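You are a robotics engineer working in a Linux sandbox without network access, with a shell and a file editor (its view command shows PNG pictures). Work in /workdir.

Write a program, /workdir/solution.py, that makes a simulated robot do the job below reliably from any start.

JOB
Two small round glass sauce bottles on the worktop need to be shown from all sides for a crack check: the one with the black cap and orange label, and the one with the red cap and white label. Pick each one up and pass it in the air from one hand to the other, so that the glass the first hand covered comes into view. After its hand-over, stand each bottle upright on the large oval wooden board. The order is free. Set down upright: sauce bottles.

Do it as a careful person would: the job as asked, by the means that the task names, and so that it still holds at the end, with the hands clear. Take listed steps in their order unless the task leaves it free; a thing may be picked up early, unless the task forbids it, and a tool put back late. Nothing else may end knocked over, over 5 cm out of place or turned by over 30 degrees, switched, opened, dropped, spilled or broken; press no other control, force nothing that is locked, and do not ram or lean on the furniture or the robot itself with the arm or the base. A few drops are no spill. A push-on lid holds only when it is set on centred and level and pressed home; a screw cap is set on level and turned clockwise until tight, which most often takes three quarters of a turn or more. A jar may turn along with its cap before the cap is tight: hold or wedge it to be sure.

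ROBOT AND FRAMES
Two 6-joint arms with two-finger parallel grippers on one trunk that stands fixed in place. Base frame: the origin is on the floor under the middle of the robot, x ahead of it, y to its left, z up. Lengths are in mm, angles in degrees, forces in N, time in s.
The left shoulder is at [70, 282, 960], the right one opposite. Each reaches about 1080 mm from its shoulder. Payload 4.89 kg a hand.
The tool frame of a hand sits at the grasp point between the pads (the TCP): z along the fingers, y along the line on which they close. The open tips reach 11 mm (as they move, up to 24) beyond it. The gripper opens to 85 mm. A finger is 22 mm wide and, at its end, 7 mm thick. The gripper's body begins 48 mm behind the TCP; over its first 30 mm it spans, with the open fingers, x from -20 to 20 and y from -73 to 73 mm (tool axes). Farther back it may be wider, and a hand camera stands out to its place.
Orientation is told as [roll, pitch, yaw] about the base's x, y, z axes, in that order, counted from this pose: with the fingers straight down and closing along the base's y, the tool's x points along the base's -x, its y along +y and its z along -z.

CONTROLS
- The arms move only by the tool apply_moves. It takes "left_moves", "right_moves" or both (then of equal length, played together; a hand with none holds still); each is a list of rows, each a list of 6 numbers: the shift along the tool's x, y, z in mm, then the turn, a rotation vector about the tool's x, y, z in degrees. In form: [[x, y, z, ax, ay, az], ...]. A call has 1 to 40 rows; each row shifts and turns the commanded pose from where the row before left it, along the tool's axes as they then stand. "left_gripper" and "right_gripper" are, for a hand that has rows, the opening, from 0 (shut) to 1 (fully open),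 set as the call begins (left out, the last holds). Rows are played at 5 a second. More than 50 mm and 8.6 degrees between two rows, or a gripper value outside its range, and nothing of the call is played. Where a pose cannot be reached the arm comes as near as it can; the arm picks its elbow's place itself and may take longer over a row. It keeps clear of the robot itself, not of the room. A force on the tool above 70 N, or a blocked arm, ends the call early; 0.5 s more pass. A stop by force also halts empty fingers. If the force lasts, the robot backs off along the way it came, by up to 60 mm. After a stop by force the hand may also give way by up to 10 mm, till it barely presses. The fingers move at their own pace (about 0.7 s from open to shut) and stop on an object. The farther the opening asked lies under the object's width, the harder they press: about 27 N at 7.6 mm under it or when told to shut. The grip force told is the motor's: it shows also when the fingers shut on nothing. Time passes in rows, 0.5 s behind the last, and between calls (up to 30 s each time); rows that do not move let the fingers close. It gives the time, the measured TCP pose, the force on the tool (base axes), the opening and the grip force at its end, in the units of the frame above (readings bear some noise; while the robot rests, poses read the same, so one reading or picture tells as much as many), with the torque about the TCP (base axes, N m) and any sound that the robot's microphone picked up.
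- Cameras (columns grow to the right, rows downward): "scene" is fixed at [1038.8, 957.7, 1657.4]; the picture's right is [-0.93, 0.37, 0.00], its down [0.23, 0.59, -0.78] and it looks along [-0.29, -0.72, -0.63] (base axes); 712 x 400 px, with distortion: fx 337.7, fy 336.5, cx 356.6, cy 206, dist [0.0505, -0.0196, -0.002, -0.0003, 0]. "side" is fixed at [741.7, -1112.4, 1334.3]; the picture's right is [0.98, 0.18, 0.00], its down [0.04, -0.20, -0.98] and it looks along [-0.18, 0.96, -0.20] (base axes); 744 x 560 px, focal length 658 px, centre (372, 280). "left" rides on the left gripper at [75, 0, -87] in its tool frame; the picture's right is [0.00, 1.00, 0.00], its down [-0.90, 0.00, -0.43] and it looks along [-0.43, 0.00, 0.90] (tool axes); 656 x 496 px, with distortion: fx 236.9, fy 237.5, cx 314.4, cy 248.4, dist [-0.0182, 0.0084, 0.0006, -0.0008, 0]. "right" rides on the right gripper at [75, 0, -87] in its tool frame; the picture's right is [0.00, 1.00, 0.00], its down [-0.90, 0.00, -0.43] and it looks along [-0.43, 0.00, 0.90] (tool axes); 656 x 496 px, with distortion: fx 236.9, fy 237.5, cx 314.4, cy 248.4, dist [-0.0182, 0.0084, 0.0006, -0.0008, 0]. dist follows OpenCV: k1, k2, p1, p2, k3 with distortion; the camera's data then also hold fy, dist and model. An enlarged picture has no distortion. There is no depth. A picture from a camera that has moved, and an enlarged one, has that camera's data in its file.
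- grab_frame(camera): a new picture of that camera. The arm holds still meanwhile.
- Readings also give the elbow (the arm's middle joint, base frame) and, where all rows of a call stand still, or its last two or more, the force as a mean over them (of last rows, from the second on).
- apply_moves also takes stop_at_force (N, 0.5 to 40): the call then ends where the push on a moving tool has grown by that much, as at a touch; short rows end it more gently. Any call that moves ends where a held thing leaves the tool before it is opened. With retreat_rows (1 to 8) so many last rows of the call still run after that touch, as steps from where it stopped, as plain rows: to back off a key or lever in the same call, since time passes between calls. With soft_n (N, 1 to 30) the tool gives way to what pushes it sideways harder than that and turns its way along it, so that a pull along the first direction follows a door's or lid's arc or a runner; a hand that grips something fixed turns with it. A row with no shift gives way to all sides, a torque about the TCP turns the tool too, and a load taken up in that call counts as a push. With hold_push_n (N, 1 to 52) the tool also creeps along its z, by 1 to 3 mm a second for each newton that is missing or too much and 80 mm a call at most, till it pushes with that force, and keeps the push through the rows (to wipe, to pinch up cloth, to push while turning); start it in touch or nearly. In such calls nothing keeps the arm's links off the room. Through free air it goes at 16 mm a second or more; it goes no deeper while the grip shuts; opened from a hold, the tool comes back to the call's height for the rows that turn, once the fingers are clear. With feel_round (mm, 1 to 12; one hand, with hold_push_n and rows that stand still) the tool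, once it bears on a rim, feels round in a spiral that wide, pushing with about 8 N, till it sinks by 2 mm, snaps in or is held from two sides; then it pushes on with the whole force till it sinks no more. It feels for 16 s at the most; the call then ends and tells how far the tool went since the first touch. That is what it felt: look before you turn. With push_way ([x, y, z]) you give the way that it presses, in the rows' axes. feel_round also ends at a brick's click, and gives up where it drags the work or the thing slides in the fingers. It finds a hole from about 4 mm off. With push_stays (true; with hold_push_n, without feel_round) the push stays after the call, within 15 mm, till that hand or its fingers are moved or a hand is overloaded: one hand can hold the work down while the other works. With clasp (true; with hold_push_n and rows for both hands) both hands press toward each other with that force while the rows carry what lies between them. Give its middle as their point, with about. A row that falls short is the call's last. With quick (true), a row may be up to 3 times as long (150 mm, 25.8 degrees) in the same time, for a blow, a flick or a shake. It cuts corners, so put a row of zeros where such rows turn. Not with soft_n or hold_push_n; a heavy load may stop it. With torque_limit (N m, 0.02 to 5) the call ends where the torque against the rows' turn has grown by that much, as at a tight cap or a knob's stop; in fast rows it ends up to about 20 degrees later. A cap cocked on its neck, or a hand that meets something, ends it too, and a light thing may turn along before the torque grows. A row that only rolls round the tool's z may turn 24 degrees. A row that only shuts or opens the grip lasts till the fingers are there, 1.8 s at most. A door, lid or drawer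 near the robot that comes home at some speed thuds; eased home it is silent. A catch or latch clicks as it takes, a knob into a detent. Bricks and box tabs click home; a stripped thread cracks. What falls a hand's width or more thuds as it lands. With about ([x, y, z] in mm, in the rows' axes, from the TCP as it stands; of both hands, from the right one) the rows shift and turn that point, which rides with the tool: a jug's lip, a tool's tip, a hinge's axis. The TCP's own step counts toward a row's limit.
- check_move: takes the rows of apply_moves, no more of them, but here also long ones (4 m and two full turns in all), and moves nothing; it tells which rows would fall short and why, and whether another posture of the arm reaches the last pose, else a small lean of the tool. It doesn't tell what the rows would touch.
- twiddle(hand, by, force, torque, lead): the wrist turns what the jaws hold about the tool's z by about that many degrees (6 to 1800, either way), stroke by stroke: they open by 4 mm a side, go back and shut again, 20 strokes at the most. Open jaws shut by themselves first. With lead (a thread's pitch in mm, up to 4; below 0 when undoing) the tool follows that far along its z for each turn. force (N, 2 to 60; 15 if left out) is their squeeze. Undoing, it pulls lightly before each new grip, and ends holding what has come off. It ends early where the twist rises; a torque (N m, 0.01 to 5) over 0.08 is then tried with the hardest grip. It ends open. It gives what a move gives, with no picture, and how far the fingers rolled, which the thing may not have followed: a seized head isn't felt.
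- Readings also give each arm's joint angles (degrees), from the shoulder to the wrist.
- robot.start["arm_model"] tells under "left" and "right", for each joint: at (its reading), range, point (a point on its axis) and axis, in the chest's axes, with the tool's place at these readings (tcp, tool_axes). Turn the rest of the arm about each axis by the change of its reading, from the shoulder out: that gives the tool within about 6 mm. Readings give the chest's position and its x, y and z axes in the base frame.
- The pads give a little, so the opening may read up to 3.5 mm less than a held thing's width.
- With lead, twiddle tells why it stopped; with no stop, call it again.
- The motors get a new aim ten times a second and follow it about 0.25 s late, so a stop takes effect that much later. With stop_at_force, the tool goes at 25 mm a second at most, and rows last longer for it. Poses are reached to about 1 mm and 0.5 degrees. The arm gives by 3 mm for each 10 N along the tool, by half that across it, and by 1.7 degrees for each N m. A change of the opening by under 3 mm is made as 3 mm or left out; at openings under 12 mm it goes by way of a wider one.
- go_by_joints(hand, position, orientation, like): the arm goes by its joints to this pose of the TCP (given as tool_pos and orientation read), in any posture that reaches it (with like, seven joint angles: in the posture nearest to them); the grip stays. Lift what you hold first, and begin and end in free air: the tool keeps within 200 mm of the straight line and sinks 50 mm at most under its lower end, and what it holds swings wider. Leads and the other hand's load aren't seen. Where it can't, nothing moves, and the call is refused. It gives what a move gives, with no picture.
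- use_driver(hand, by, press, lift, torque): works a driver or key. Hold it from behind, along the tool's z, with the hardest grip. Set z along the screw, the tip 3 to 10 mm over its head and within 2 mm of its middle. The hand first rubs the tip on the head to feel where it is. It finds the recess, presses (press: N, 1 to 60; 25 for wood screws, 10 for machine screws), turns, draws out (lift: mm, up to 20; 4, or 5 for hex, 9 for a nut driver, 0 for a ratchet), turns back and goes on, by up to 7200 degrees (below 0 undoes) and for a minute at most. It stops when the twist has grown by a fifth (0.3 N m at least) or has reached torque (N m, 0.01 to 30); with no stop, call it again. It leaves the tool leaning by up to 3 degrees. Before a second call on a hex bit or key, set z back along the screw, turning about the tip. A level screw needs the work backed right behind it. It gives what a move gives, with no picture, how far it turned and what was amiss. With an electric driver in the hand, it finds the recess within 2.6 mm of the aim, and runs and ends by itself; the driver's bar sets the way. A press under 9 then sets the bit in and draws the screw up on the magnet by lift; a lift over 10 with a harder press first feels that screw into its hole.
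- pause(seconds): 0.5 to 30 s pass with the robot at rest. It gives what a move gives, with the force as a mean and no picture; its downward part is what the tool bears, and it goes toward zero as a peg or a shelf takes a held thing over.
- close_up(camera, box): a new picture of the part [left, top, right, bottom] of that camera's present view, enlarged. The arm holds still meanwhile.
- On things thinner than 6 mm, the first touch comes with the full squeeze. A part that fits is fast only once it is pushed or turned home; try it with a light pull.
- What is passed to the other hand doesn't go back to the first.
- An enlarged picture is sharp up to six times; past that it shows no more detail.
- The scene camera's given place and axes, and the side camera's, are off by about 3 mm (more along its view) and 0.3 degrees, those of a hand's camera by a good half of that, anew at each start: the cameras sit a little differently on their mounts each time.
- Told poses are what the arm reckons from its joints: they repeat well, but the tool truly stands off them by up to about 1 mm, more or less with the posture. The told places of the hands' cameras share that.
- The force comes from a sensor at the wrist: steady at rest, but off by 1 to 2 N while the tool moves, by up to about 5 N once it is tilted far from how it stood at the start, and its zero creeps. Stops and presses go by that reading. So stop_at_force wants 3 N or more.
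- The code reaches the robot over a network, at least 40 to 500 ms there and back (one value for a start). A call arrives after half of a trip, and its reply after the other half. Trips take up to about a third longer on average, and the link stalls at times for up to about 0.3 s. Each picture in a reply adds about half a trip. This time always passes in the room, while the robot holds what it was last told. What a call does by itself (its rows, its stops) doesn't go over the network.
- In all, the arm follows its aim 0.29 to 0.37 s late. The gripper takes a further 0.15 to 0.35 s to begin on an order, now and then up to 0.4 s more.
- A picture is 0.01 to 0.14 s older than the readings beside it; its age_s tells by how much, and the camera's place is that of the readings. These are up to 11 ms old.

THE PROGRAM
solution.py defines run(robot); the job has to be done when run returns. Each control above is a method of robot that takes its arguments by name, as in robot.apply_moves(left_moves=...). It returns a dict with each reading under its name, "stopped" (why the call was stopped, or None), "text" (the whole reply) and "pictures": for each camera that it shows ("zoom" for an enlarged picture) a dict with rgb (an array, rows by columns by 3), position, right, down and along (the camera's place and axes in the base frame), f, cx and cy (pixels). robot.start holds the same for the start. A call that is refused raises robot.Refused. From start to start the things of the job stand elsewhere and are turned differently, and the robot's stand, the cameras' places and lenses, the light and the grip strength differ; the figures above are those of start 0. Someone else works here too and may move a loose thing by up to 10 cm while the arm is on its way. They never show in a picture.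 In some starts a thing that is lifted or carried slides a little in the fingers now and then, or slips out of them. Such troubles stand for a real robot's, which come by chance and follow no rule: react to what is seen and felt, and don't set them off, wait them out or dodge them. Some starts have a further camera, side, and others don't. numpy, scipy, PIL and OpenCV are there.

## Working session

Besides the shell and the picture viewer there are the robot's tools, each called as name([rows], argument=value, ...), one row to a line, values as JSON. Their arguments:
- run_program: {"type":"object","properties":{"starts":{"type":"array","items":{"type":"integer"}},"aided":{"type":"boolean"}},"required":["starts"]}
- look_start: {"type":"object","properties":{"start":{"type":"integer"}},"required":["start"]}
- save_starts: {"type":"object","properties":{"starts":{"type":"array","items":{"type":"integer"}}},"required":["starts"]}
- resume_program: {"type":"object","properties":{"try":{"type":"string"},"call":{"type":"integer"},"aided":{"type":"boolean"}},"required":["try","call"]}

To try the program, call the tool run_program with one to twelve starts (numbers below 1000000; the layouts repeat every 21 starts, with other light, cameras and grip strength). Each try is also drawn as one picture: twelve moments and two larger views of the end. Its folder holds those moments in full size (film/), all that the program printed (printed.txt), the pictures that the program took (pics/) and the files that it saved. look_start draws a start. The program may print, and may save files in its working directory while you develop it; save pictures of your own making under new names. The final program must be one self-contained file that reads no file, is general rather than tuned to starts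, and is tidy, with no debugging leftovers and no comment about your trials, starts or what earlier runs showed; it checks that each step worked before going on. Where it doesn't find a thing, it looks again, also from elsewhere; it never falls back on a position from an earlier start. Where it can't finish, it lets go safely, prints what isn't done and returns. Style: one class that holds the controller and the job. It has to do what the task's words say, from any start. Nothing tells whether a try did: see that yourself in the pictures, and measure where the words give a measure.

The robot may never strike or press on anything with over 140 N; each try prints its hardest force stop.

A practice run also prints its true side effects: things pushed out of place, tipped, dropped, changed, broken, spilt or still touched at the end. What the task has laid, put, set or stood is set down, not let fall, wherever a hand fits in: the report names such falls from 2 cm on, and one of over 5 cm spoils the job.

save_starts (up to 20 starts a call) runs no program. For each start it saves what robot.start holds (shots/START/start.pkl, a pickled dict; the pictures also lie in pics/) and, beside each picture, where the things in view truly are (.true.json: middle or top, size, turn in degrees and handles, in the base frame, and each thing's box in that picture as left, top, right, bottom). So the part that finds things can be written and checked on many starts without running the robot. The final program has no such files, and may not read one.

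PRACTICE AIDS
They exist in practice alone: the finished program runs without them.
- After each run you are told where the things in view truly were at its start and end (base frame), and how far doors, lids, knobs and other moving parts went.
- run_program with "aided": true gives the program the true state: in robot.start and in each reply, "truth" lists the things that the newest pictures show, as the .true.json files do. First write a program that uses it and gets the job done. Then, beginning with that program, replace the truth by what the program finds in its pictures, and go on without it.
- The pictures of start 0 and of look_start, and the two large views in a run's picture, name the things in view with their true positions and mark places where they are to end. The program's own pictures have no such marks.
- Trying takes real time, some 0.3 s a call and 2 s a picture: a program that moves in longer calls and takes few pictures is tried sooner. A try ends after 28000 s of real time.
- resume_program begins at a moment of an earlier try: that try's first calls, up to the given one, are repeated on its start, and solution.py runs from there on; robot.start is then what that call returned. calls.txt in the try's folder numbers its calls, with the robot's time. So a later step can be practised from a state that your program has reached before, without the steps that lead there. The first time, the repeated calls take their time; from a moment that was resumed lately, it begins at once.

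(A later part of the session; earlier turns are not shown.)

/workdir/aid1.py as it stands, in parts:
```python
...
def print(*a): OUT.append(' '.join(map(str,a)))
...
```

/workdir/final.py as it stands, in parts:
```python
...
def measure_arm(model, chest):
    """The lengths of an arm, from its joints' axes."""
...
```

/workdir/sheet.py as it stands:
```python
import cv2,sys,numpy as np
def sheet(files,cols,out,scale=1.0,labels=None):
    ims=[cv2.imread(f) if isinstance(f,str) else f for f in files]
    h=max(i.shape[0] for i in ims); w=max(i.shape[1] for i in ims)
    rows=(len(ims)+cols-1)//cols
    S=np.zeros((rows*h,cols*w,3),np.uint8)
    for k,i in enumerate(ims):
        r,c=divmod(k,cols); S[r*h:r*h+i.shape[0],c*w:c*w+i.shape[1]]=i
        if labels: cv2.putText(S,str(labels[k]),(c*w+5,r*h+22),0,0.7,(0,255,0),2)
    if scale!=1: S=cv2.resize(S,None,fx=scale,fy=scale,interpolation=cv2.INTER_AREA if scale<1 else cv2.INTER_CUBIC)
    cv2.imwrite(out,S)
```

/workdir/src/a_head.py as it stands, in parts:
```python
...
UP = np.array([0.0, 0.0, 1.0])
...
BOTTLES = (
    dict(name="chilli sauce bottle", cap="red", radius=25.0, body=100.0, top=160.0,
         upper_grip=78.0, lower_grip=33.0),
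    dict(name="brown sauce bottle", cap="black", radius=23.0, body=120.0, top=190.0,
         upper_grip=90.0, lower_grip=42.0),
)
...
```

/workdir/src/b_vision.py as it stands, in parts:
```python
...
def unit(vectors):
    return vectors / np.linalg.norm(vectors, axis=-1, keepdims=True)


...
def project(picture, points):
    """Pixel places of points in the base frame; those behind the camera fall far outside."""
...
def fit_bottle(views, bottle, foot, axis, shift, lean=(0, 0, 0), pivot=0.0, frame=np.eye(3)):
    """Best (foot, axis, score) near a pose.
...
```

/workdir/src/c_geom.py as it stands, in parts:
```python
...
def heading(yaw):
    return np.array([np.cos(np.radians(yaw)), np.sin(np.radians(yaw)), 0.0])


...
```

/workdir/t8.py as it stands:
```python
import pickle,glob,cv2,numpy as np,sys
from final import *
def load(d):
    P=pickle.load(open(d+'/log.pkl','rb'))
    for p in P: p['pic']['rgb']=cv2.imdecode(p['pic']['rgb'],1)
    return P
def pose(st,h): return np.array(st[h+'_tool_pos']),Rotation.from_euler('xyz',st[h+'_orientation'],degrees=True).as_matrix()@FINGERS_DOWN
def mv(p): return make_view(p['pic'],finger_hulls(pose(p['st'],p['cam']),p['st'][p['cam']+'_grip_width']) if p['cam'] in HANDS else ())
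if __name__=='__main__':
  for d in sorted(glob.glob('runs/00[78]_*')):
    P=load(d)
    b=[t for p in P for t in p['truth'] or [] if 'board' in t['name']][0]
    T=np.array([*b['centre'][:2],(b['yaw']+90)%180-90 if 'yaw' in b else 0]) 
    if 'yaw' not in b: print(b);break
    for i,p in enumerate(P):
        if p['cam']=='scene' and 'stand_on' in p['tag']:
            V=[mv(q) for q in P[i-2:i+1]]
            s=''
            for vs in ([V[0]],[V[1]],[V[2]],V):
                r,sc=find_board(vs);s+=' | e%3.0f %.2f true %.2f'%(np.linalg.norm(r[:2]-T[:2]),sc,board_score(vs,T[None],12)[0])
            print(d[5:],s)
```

run_program(starts=[105,106,107,108,110,113,114,116,117,120,121,122], aided=true)

```text
start 105: the program ran to its end; ended at 187 s after 113 calls; force stops 0; side effects: none; picture: runs/009_start105/film.png
truly, at the start (base frame, mm): brown sauce bottle middle [865.0, -184.0, 995.0], turned -145.0 degrees; olive wood board middle [750.0, 280.0, 913.0], turned -177.0 degrees; chilli sauce bottle middle [1006.0, -28.0, 980.0], turned -179.0 degrees
truly, at the end (base frame, mm): brown sauce bottle middle [798.0, 353.0, 1021.0], turned -49.0 degrees; olive wood board middle [750.0, 280.0, 913.0], turned -177.0 degrees; chilli sauce bottle middle [751.0, 189.0, 1006.0], turned -103.0 degrees; pesto jar middle [995.0, 150.0, 944.0], turned -120.0 degrees
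chilli sauce bottle: handed over and standing on the board
brown sauce bottle: handed over and standing on the board

start 106: the program ran to its end; ended at 225 s after 145 calls; force stops 0; side effects: none; picture: runs/009_start106/film.png
truly, at the start (base frame, mm): brown sauce bottle middle [832.0, -121.0, 995.0], turned -125.0 degrees; olive wood board middle [704.0, 261.0, 913.0], turned 2.0 degrees; chilli sauce bottle middle [1024.0, -73.0, 980.0], turned -92.0 degrees
truly, at the end (base frame, mm): brown sauce bottle middle [764.0, 329.0, 1021.0], turned -34.0 degrees; olive wood board middle [704.0, 261.0, 913.0], turned 2.0 degrees; chilli sauce bottle middle [700.0, 167.0, 1006.0], turned -9.0 degrees; pesto jar middle [995.0, 150.0, 944.0], turned -120.0 degrees
Starting over, as the chilli sauce bottle has slid down in the right hand.
chilli sauce bottle: handed over and standing on the board
brown sauce bottle: handed over and standing on the board

start 107: the program ran to its end; ended at 226 s after 116 calls; force stops 0; side effects: none; picture: runs/009_start107/film.png
truly, at the start (base frame, mm): brown sauce bottle middle [940.0, -211.0, 995.0], turned -165.0 degrees; olive wood board middle [767.0, 184.0, 913.0], turned -179.0 degrees; chilli sauce bottle middle [1026.0, -128.0, 980.0], turned 52.0 degrees
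truly, at the end (base frame, mm): brown sauce bottle middle [815.0, 252.0, 1021.0], turned -71.0 degrees; olive wood board middle [767.0, 184.0, 913.0], turned -179.0 degrees; chilli sauce bottle middle [753.0, 90.0, 1006.0], turned 131.0 degrees
chilli sauce bottle: handed over and standing on the board
brown sauce bottle: handed over and standing on the board

start 108: the program ran to its end; ended at 192 s after 116 calls; force stops 0; side effects: none; picture: runs/009_start108/film.png
truly, at the start (base frame, mm): brown sauce bottle middle [942.0, -104.0, 995.0], turned -164.0 degrees; olive wood board middle [695.0, 233.0, 913.0], turned -6.0 degrees; chilli sauce bottle middle [1056.0, -66.0, 980.0], turned -170.0 degrees
truly, at the end (base frame, mm): brown sauce bottle middle [756.0, 312.0, 1021.0], turned -72.0 degrees; olive wood board middle [695.0, 233.0, 913.0], turned -6.0 degrees; chilli sauce bottle middle [676.0, 158.0, 1006.0], turned -92.0 degrees; pesto jar middle [995.0, 150.0, 944.0], turned -120.0 degrees
chilli sauce bottle: handed over and standing on the board
brown sauce bottle: handed over and standing on the board

start 110: the program ran to its end; ended at 199 s after 113 calls; force stops 0; side effects: none; picture: runs/009_start110/film.png
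truly, at the start (base frame, mm): brown sauce bottle middle [899.0, -374.0, 995.0], turned 42.0 degrees; olive wood board middle [744.0, 141.0, 913.0], turned -1.0 degrees; chilli sauce bottle middle [972.0, -198.0, 980.0], turned 62.0 degrees
truly, at the end (base frame, mm): brown sauce bottle middle [781.0, 200.0, 1021.0], turned 141.0 degrees; olive wood board middle [744.0, 141.0, 913.0], turned -1.0 degrees; chilli sauce bottle middle [726.0, 50.0, 1006.0], turned 139.0 degrees
chilli sauce bottle: handed over and standing on the board
brown sauce bottle: handed over and standing on the board

start 113: the program ran to its end; ended at 173 s after 113 calls; force stops 0; side effects: none; picture: runs/009_start113/film.png
truly, at the start (base frame, mm): brown sauce bottle middle [1022.0, -77.0, 995.0], turned 170.0 degrees; olive wood board middle [760.0, 306.0, 913.0], turned -173.0 degrees; chilli sauce bottle middle [953.0, -159.0, 980.0], turned -57.0 degrees
truly, at the end (base frame, mm): brown sauce bottle middle [759.0, 220.0, 1021.0], turned -102.0 degrees; olive wood board middle [760.0, 306.0, 913.0], turned -173.0 degrees; chilli sauce bottle middle [800.0, 387.0, 1006.0], turned 48.0 degrees
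chilli sauce bottle: handed over and standing on the board
brown sauce bottle: handed over and standing on the board

start 114: the program ran to its end; ended at 256 s after 142 calls; force stops 0; side effects: none; picture: runs/009_start114/film.png
truly, at the start (base frame, mm): brown sauce bottle middle [903.0, -176.0, 995.0], turned -79.0 degrees; olive wood board middle [750.0, 230.0, 913.0], turned -177.0 degrees; chilli sauce bottle middle [971.0, -88.0, 980.0], turned -144.0 degrees
truly, at the end (base frame, mm): brown sauce bottle middle [788.0, 303.0, 1021.0], turned 12.0 degrees; olive wood board middle [750.0, 230.0, 913.0], turned -177.0 degrees; chilli sauce bottle middle [739.0, 125.0, 1006.0], turned -65.0 degrees; pesto jar middle [995.0, 100.0, 944.0], turned -120.0 degrees
Starting over, as the chilli sauce bottle has slid down in the right hand.
chilli sauce bottle: handed over and standing on the board
brown sauce bottle: handed over and standing on the board

start 116: the program ran to its end; ended at 201 s after 113 calls; force stops 0; side effects: none; picture: runs/009_start116/film.png
truly, at the start (base frame, mm): brown sauce bottle middle [932.0, -252.0, 995.0], turned -29.0 degrees; olive wood board middle [750.0, 230.0, 913.0], turned -177.0 degrees; chilli sauce bottle middle [965.0, -147.0, 980.0], turned -81.0 degrees
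truly, at the end (base frame, mm): brown sauce bottle middle [794.0, 298.0, 1021.0], turned 71.0 degrees; olive wood board middle [750.0, 230.0, 913.0], turned -177.0 degrees; chilli sauce bottle middle [747.0, 137.0, 1006.0], turned 1.0 degrees; pesto jar middle [995.0, 100.0, 944.0], turned -120.0 degrees; dripping tub middle [1025.0, 185.0, 962.0], turned -110.0 degrees
chilli sauce bottle: handed over and standing on the board
brown sauce bottle: handed over and standing on the board

start 117: the program ran to its end; ended at 275 s after 179 calls; force stops 0; side effects: none; picture: runs/009_start117/film.png
truly, at the start (base frame, mm): brown sauce bottle middle [987.0, -41.0, 995.0], turned 46.0 degrees; olive wood board middle [714.0, 303.0, 913.0], turned 177.0 degrees; chilli sauce bottle middle [930.0, -175.0, 980.0], turned 36.0 degrees
truly, at the end (base frame, mm): brown sauce bottle middle [686.0, 216.0, 1021.0], turned 127.0 degrees; olive wood board middle [714.0, 303.0, 913.0], turned 177.0 degrees; chilli sauce bottle middle [764.0, 365.0, 1006.0], turned 140.0 degrees; pesto jar middle [995.0, 150.0, 944.0], turned -120.0 degrees
Starting over, as the chilli sauce bottle has slid down in the right hand.
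Starting over, as the brown sauce bottle has slid down in the right hand.
chilli sauce bottle: handed over and standing on the board
brown sauce bottle: handed over and standing on the board

start 120: the program ran to its end; ended at 172 s after 116 calls; force stops 0; side effects: none; picture: runs/009_start120/film.png
truly, at the start (base frame, mm): brown sauce bottle middle [892.0, -271.0, 995.0], turned -138.0 degrees; olive wood board middle [741.0, 221.0, 913.0], turned 2.0 degrees; chilli sauce bottle middle [984.0, -162.0, 980.0], turned 113.0 degrees
truly, at the end (base frame, mm): brown sauce bottle middle [781.0, 299.0, 1021.0], turned -37.0 degrees; olive wood board middle [741.0, 221.0, 913.0], turned 2.0 degrees; chilli sauce bottle middle [734.0, 132.0, 1006.0], turned -162.0 degrees
chilli sauce bottle: handed over and standing on the board
brown sauce bottle: handed over and standing on the board

start 121: the program ran to its end; ended at 179 s after 116 calls; force stops 0; side effects: none; picture: runs/009_start121/film.png
truly, at the start (base frame, mm): brown sauce bottle middle [986.0, -171.0, 995.0], turned -43.0 degrees; olive wood board middle [707.0, 228.0, 913.0], turned -179.0 degrees; chilli sauce bottle middle [909.0, -308.0, 980.0], turned 74.0 degrees
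truly, at the end (base frame, mm): brown sauce bottle middle [708.0, 143.0, 1021.0], turned 38.0 degrees; olive wood board middle [707.0, 228.0, 913.0], turned -179.0 degrees; chilli sauce bottle middle [760.0, 291.0, 1006.0], turned 176.0 degrees
chilli sauce bottle: handed over and standing on the board
brown sauce bottle: handed over and standing on the board

start 122: the program ran to its end; ended at 174 s after 113 calls; force stops 0; side effects: none; picture: runs/009_start122/film.png
truly, at the start (base frame, mm): brown sauce bottle middle [852.0, -253.0, 995.0], turned 59.0 degrees; olive wood board middle [719.0, 151.0, 913.0], turned 176.0 degrees; chilli sauce bottle middle [989.0, -178.0, 980.0], turned -102.0 degrees
truly, at the end (base frame, mm): brown sauce bottle middle [771.0, 226.0, 1021.0], turned 149.0 degrees; olive wood board middle [719.0, 151.0, 913.0], turned 176.0 degrees; chilli sauce bottle middle [715.0, 62.0, 1006.0], turned -29.0 degrees
chilli sauce bottle: handed over and standing on the board
brown sauce bottle: handed over and standing on the board
```

```bash
cd /workdir; python3 an.py runs/009_* | cut -c1-330
```

```text
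== runs/009_start105
    tilt 30 travel/hand_over br 9
    tilt 31 grip/hand_over br 9
    tilt 32 travel/hand_over br 9
    tilt 35 hand_over br 9
    tilt 37 grip/release/hand_over br 5
    tilt 38 withdraw/release/hand_over br 5
    board:e10 z0..0 s0.27 | survey:e4 z2..4 s2.18 | false survey:max1.1 | survey:e3 z0..4 s2.14 | fa/app:e2 z0..2 s2.45 | false fa/app:max0.3 | ch/pick:e11 z-1..3 s2.68 l2 | false ch/pick:max2.5 | ch/hand_over:e7 z0..2 s1.32 l5 | ch/sob:e4 z1..2 s2.53 l1 | fa/sob:e2 z2..2 s3.29
== runs/009_start106
    tilt 30 travel/hand_over br 10
    tilt 31 grip/hand_over br 10
    tilt 32 travel/hand_over br 10
    tilt 49 lower/stand_on_board br 2
    moved 50 grip/release/stand_on_board br (array([766., 327., 927.]), 2) (array([764., 329., 926.]), 0)
    slide 78 pick R ch 78.0 -> 104.0 w 49.6 f 40.0 tilt 0
    !!! RuntimeError: the chilli sauce bottle has slid down in the right hand
    board:e16 z0..0 s0.18 | survey:e5 z-4..3 s1.65 | false survey:max1.4 | survey:e6 z-4..4 s1.58 | fa/app:e4 z-3..-2 s2.60 | false fa/app:max0.8 | ch/pick:e16 z-4..0 s2.61 l6 | false ch/pick:max2.9 | ch/hand_over:e16 z-3..1 s1.51 l13 | ch/sob:e7 z-2..-2 s1.88 l2 | fa/sob:e2 z-2..-2 s3.13 | false fa/sob:max-0.2
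== runs/009_start107
    tilt 30 travel/hand_over br 9
    tilt 31 grip/hand_over br 9
    tilt 32 travel/hand_over br 9
    board:e9 z0..0 s0.24 | survey:e3 z1..4 s1.64 | false survey:max0.6 | survey:e3 z0..4 s1.94 | fa/app:e3 z0..3 s1.80 | false fa/app:max0.5 | ch/pick:e8 z2..4 s2.73 l2 | false ch/pick:max2.6 | ch/hand_over:e13 z1..4 s2.09 l11 | ch/sob:e6 z2..4 s2.05 l1 | fa/sob:e4 z0..1 s3.07
== runs/009_start108
    tilt 30 travel/hand_over br 10
    tilt 31 grip/hand_over br 10
    tilt 32 travel/hand_over br 10
    board:e13 z0..0 s0.26 | survey:e4 z2..4 s1.29 | false survey:max1.0 | survey:e5 z1..4 s1.78 | fa/app:e2 z0..3 s2.06 | false fa/app:max1.2 | ch/pick:e19 z2..5 s2.06 l6 | false ch/pick:max2.0 | ch/hand_over:e15 z2..4 s1.89 l11 | ch/sob:e4 z1..2 s2.11 l2 | fa/sob:e1 z1..1 s3.05
== runs/009_start110
    slide 30 travel/hand_over R br 90.0 -> 93.0 w 45.6 f 22.0 tilt 0
    board:e18 z0..0 s0.22 | survey:e3 z0..1 s1.98 | false survey:max1.1 | survey:e3 z-1..1 s2.28 | fa/app:e3 z-1..1 s1.72 | false fa/app:max0.3 | ch/pick:e18 z0..4 s2.54 l2 | ch/hand_over:e4 z0..2 s1.95 l2 | ch/sob:e5 z0..0 s2.04 l1 | fa/sob:e4 z-1..0 s3.02
== runs/009_start113
    board:e9 z0..0 s0.24 | survey:e3 z-1..3 s1.33 | false survey:max0.7 | survey:e4 z-5..2 s2.02 | fa/app:e3 z0..2 s2.23 | false fa/app:max0.8 | ch/pick:e8 z0..2 s2.55 l4 | ch/hand_over:e4 z0..1 s2.01 l1 | ch/sob:e4 z-2..0 s1.87 l2 | fa/sob:e1 z-1..0 s3.10
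== runs/009_start114
    slide 75 pick R ch 78.0 -> 109.0 w 49.1 f 38.0 tilt 0
    !!! RuntimeError: the chilli sauce bottle has slid down in the right hand
    board:e20 z0..0 s0.26 | survey:e5 z-4..2 s1.33 | false survey:max1.0 | survey:e5 z-4..1 s2.16 | fa/app:e2 z-2..3 s1.81 | false fa/app:max0.8 | ch/pick:e9 z2..4 s2.16 l2 | ch/hand_over:e2 z1..4 s1.73 l1 | ch/sob:e7 z2..2 s2.17 l1 | fa/sob:e2 z0..0 s3.45 | false ch/pick:max2.3
== runs/009_start116
    board:e9 z0..0 s0.36 | survey:e4 z2..4 s1.63 | false survey:max1.1 | survey:e4 z0..4 s2.15 | fa/app:e4 z1..2 s2.06 | false fa/app:max0.7 | ch/pick:e6 z1..3 s2.63 l3 | ch/hand_over:e4 z1..2 s2.39 l2 | ch/sob:e1 z1..3 s1.94 l1 | fa/sob:e3 z0..1 s3.18
== runs/009_start117
    slide 25 pick R ch 78.0 -> 103.0 w 49.3 f 31.0 tilt 0
    !!! RuntimeError: the chilli sauce bottle has slid down in the right hand
    slide 104 pick R br 90.0 -> 114.0 w 44.9 f 32.0 tilt 0
    !!! RuntimeError: the brown sauce bottle has slid down in the right hand
    tilt 145 hand_over br 5
    board:e11 z0..0 s0.16 | survey:e6 z-4..2 s1.76 | false survey:max1.3 | survey:e5 z0..2 s2.07 | fa/app:e8 z0..4 s1.17 | false fa/app:max0.6 | ch/pick:e17 z-4..3 s2.42 l6 | ch/hand_over:e6 z1..3 s1.92 l5 | ch/sob:e6 z1..2 s2.19 l1 | fa/sob:e4 z1..3 s2.81
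== runs/009_start120
    tilt 30 travel/hand_over br 11
    tilt 31 grip/hand_over br 11
    tilt 32 travel/hand_over br 11
    board:e3 z0..0 s0.28 | survey:e6 z-2..2 s1.43 | false survey:max1.2 | survey:e6 z-4..2 s1.57 | fa/app:e12 z-4..0 s1.32 | false fa/app:max0.6 | ch/pick:e7 z-2..1 s2.28 l1 | false ch/pick:max2.5 | ch/hand_over:e19 z-2..4 s1.63 l14 | ch/sob:e6 z0..1 s2.55 l1 | fa/sob:e4 z-4..-2 s2.56 | false fa/sob:max0.4
== runs/009_start121
    tilt 80 travel/hand_over br 11
    tilt 81 grip/hand_over br 11
    tilt 82 travel/hand_over br 11
    board:e18 z0..0 s0.26 | survey:e4 z-3..1 s1.65 | false survey:max1.2 | survey:e2 z-3..-1 s2.39 | fa/app:e2 z-4..-2 s1.99 | ch/pick:e8 z-5..-1 s2.55 l2 | ch/hand_over:e18 z-2..1 s1.34 l13 | ch/sob:e4 z-2..-1 s2.63 l1 | fa/sob:e2 z-2..0 s3.00 | false fa/app:max1.4 | false ch/pick:max2.6
== runs/009_start122
    board:e12 z0..0 s0.23 | survey:e3 z-4..-2 s2.01 | false survey:max1.0 | survey:e4 z-6..-3 s2.55 | fa/app:e4 z-4..-3 s2.16 | false fa/app:max0.6 | ch/pick:e11 z-4..-2 s2.60 l2 | ch/hand_over:e4 z-4..-2 s2.20 l1 | ch/sob:e5 z-5..-3 s2.19 l1 | fa/sob:e3 z-4..-3 s3.21 | false fa/sob:max0.5
```

```bash
cd /workdir; cat > t11.py <<'E'
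from t8 import *
from multiprocessing import Pool
B={b['cap']:SimpleNamespace(**b) for b in BOTTLES}
def cases(d):
    P=load(d);out=[];ax={}
    for i,p in enumerate(P):
        if 'check_hold' not in p['tag']: continue
        step=p['tag'].split('/')[1];st=p['st']
        holder='right' if st['right_grip_width']<60 else 'left'
        pl,R=pose(st,holder)
        tr=[t for q in P[i:i+1] for t in q['truth'] if 'sauce bottle' in t['name'] and np.linalg.norm(np.array(t['centre'])-pl)<90]
        if not tr: continue
        t=tr[0];b=B['red' if 'chilli' in t['name'] else 'black']
        if step=='pick': ax={'right':R.T@UP}
        if holder not in ax: ax[holder]=R.T@last
        a=R@ax[holder];last=a
        foot=np.array(t['centre'])-a*b.top/2
        out.append((d[9:],p['n'],step,holder,p['cam'],b,foot,a,p,t['tilt']))
    return out
def run1(d):
    res=[];rng=np.random.default_rng(1)
    for name,n,step,holder,cam,b,foot,a,p,tilt in cases(d):
        v=mv(p);pl,R=pose(p['st'],holder);cl=R[:,1];h=(pl-foot)@a
        if h>b.body: continue
        own=cam==holder
        lean0=0 if own else rng.choice([-.1,0,.1]);sl=rng.choice([0,12])
        a0=unit(a+lean0*np.cross(a,cl));f0=foot+h*a-(h-sl)*a0;h0=h-sl
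        frame=np.column_stack([np.cross(a0,cl),cl,a0]);lower=f0-18*a0
        f,ax,s=fit_bottle([v],b,lower,a0,(6,4,26),(0,0,0) if own else (0.25,0.02,0),h0+18,frame)
        e=(f+h*ax-foot-h*a)@frame
        res.append((name,n,step+('-own' if own else '-other')+'-'+holder,b.cap,*e,np.degrees((ax-a)@frame[:,0]),s))
    return res
if __name__=='__main__':
    R=sum(Pool(2).map(run1,sorted(glob.glob('runs/00[789]_*'))),[])
    for k in sorted({(r[2],r[3]) for r in R}):
        v=np.array([r[4:] for r in R if (r[2],r[3])==k])
        print(k,len(v),' '.join(f'{n} {v[:,i].mean():.1f}±{v[:,i].std():.1f}[{v[:,i].min():.1f},{v[:,i].max():.1f}]' for i,n in enumerate(['fwd','side','ax','lean','s'])))
E
time python3 t11.py
```

```text
('hand_over-other-left', 'black') 22 fwd -1.9±1.6[-4.8,1.0] side -1.9±1.7[-3.9,2.3] ax -0.2±2.3[-4.4,3.6] lean -0.5±0.8[-3.0,0.7] s 2.7±0.2[2.1,3.0]
('hand_over-other-left', 'red') 22 fwd -2.4±1.8[-5.7,1.9] side -1.8±1.6[-4.1,1.5] ax -0.0±2.0[-3.8,3.6] lean 0.1±0.8[-1.7,1.3] s 2.5±0.3[2.0,3.1]
('hand_over-other-right', 'black') 30 fwd -1.9±1.3[-4.7,0.3] side 3.1±1.4[-0.4,4.3] ax -1.6±2.4[-7.6,2.2] lean -0.3±0.8[-2.2,1.3] s 2.1±0.3[1.7,2.9]
('hand_over-other-right', 'red') 22 fwd -1.7±1.7[-5.4,2.6] side 2.7±1.4[-1.3,4.2] ax -1.3±2.3[-6.5,3.2] lean -0.3±0.8[-1.5,1.2] s 2.2±0.3[1.6,2.9]
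('hand_over-own-right', 'black') 30 fwd 4.7±1.4[0.7,6.0] side -0.1±1.9[-2.9,4.0] ax 1.3±2.0[-3.1,5.2] lean 0.0±0.0[-0.0,0.0] s 2.4±0.3[1.7,3.0]
('hand_over-own-right', 'red') 22 fwd 2.7±2.5[-2.2,6.0] side -0.3±1.6[-3.1,3.7] ax -0.3±1.9[-4.3,2.9] lean -0.0±0.0[-0.0,0.0] s 2.8±0.3[2.5,3.4]
('pick-own-right', 'black') 49 fwd 5.1±1.9[-5.9,6.0] side 0.0±1.8[-3.7,3.8] ax 0.6±3.4[-15.6,4.7] lean -0.0±0.0[-0.0,0.0] s 2.2±0.7[-0.8,3.0]
('pick-own-right', 'red') 43 fwd 3.5±1.8[-0.7,6.0] side -0.1±1.3[-2.8,3.1] ax -0.8±2.0[-4.9,3.0] lean -0.0±0.0[-0.0,0.0] s 2.7±0.3[1.8,3.4]
('stand_on_board-other-left', 'black') 22 fwd 0.2±2.2[-4.3,4.4] side -3.1±0.9[-4.1,-0.6] ax -0.1±2.2[-4.5,3.9] lean -0.2±0.7[-1.7,1.5] s 2.8±0.2[2.4,3.2]
('stand_on_board-other-left', 'red') 22 fwd -0.6±2.6[-3.9,5.5] side -2.5±1.4[-4.1,0.4] ax 0.0±2.0[-3.3,3.2] lean 0.1±0.8[-1.6,1.6] s 2.2±0.3[1.7,2.8]
real	0m34.143s
user	1m0.868s
sys	0m1.113s
```

```bash
cd /workdir; cat > t12.py <<'E'
from t11 import *
from sheet import sheet
ims=[];lab=[]
for d in sorted(glob.glob('runs/00[789]_*')):
    for name,n,step,holder,cam,b,foot,a,p,tilt in cases(d):
        if step!='pick' or b.cap!='black': continue
        v=mv(p);pl,R=pose(p['st'],holder);cl=R[:,1];h=(pl-foot)@a
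        frame=np.column_stack([np.cross(a,cl),cl,a])
        f,ax,s=fit_bottle([v],b,foot-(18-(h-90))*a,a,(8,4,26),(0,0,0),0,frame)
        e=(f-foot)@frame
        if s<1.9 or abs(e[2])>5 or len(ims)<1:
            print(name,n,round(h),e.round(1),round(s,2),pl.round());im=p['pic']['rgb'].copy()
            for ff,c in ((foot,(0,255,0)),(f,(255,0,255))):
                for hh,r in ((0,b.radius),(b.body,b.radius),(b.top-24,15),(b.top,15)):
                    for u in project(p['pic'],ff+hh*a+r*np.array([heading(x) for x in range(0,360,15)])): cv2.circle(im,tuple(int(x) for x in u),1,c,-1)
            ims.append(im[:,150:480]);lab.append(name)
sheet(ims[:4],4,'my/c1.png',1.0,lab[:4])
E
python3 t12.py
```

```text
start19 26 90 [ 7.6 -1.1  0.2] 2.48 [ 906. -245. 1020.]
start14 26 90 [ 4.  -0.4  4.6] 1.76 [ 862. -196. 1020.]
start14 28 89 [ 4.5 -1.   4.5] 1.85 [ 843. -202. 1050.]
start18 26 108 [ 8.  -3.9 -1. ] 0.89 [ 927. -242. 1008.]
start6 26 107 [ 7.8  0.8 -4.7] 0.59 [ 984. -203. 1007.]
start6 55 108 [ -7.7   0.4 -15.5] -0.64 [ 982. -205. 1008.]
start108 26 90 [3.1 0.1 3.8] 1.72 [ 935. -106. 1020.]
start108 28 90 [-1.2  1.   3.1] 1.89 [ 915. -113. 1057.]
```

View /workdir/my/c1.png

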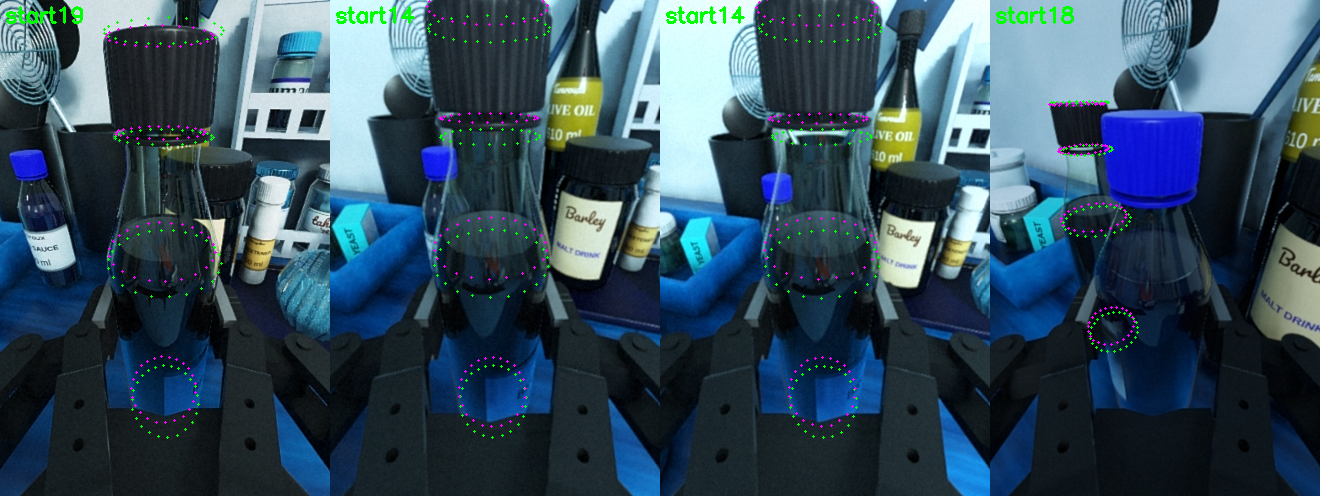

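```bash
cd /workdir; cat kin.py | head -60; python3 - <<'E'
import pickle,numpy as np
s=pickle.load(open('shots/0/start.pkl','rb'))
for h in ('left','right'): print(h,s['arm_model'][h]['range'])
Z=[]
for i in range(40):
    s=pickle.load(open(f'shots/{i}/start.pkl','rb'));Z.append(s['left_tool_pos']+s['right_tool_pos']+s['left_orientation']+s['right_orientation'])
print(np.min(Z,0),np.max(Z,0))
from final import *
print(measure_arm(s['arm_model']['right'],np.array(s['chest position'])))
E
grep -h "find_again/approach" runs/00[89]_*/log.txt | awk '{print $NF}' | paste - - - - - - | awk '{a[NR]=$1;b[NR]=$3;c[NR]=$5; print $1,$3,$5}' | python3 -c "
import sys,numpy as np
v=np.loadtxt(sys.stdin);print(v.min(0),np.percentile(v,10,axis=0),np.median(v,0))"
```

```text
import numpy as np, pickle
from scipy.spatial.transform import Rotation as Rot
R0=np.diag([-1.,1,-1])
def ori2R(o): return Rot.from_euler('xyz',o,degrees=True).as_matrix()@R0
def R2ori(R): return Rot.from_matrix(R@R0.T).as_euler('xyz',degrees=True)
def aimR(yaw,pitch):
    y,p=np.radians([yaw,pitch])
    z=np.array([np.cos(y)*np.cos(p),np.sin(y)*np.cos(p),-np.sin(p)])
    yy=np.array([np.sin(y),-np.cos(y),0])
    return np.column_stack([np.cross(yy,z),yy,z])
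class Arm:
    def __init__(s,start,hand):
        m=start['arm_model'][hand]; c=np.array(start['chest position'])
        s.idx=[0,1,3,4,5,6]
        s.at=np.array(m['at'])[s.idx]; s.rng=np.array(m['range'])[s.idx]
        s.pt=np.array(m['point'])[s.idx]+c; s.ax=np.array(m['axis'])[s.idx]; s.ax/=np.linalg.norm(s.ax,axis=1)[:,None]
        s.tcp=np.array(m['tcp'])+c; s.R=Rot.from_matrix(np.array(m['tool_axes']).T).as_matrix()
    def fk(s,q):
        R=np.eye(3);t=np.zeros(3);P=[];A=[]
        Rs=Rot.from_rotvec(s.ax*np.radians(np.array(q)-s.at)[:,None]).as_matrix()
        for i in range(6):
            P.append(R@s.pt[i]+t);A.append(R@s.ax[i])
            t=t+R@(s.pt[i]-Rs[i]@s.pt[i]);R=R@Rs[i]
        return R@s.tcp+t,R@s.R,np.array(P),np.array(A)
    def ik(s,p,R,q):
        q=np.array(q,float)
        for it in range(80):
            pp,RR,P,A=s.fk(q)
            e=np.r_[(p-pp)/300,Rot.from_matrix(R@RR.T).as_rotvec()]
            if np.abs(e).max()<1e-4: return q
            J=np.vstack([np.cross(A,pp-P).T/300,A.T])
            d=np.degrees(J.T@np.linalg.solve(J@J.T+1e-4*np.eye(6),e))
            q=np.clip(q+d*min(1,20/np.abs(d).max()),s.rng[:,0],s.rng[:,1])
        return None
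left [[-170.0, 170.0], [-95.0, 112.0], [0.0, 0.0], [2.0, 164.0], [-66.0, 273.0], [-170.0, 170.0], [-175.0, 175.0]]
right [[-170.0, 170.0], [-95.0, 112.0], [0.0, 0.0], [2.0, 164.0], [-66.0, 273.0], [-170.0, 170.0], [-175.0, 175.0]]
[ 3.8260e+02  6.6000e+01  1.1549e+03  3.6260e+02 -6.3270e+02  1.1521e+03
 -1.0000e-01 -2.0000e-01 -3.0000e-01 -1.0000e-01 -2.0000e-01 -3.0000e-01] [ 5.9490e+02  3.4980e+02  1.2609e+03  6.1620e+02 -1.1320e+02  1.2606e+03
  1.0000e-01  1.0000e-01  1.0000e-01  1.0000e-01  1.0000e-01  2.0000e-01]
namespace(base=array([  59.9, -419.9,  959.9]), inward=np.float64(1.0), upper=np.float64(425.01939713408626), fore=np.float64(391.97706923433685), offset=np.float64(133.96625), wrist=np.float64(99.99231000000002), hand=np.float64(242.05075))
[2.56 2.45 1.17] [2.74  2.8   1.736] [3.19 3.37 2.36]
```

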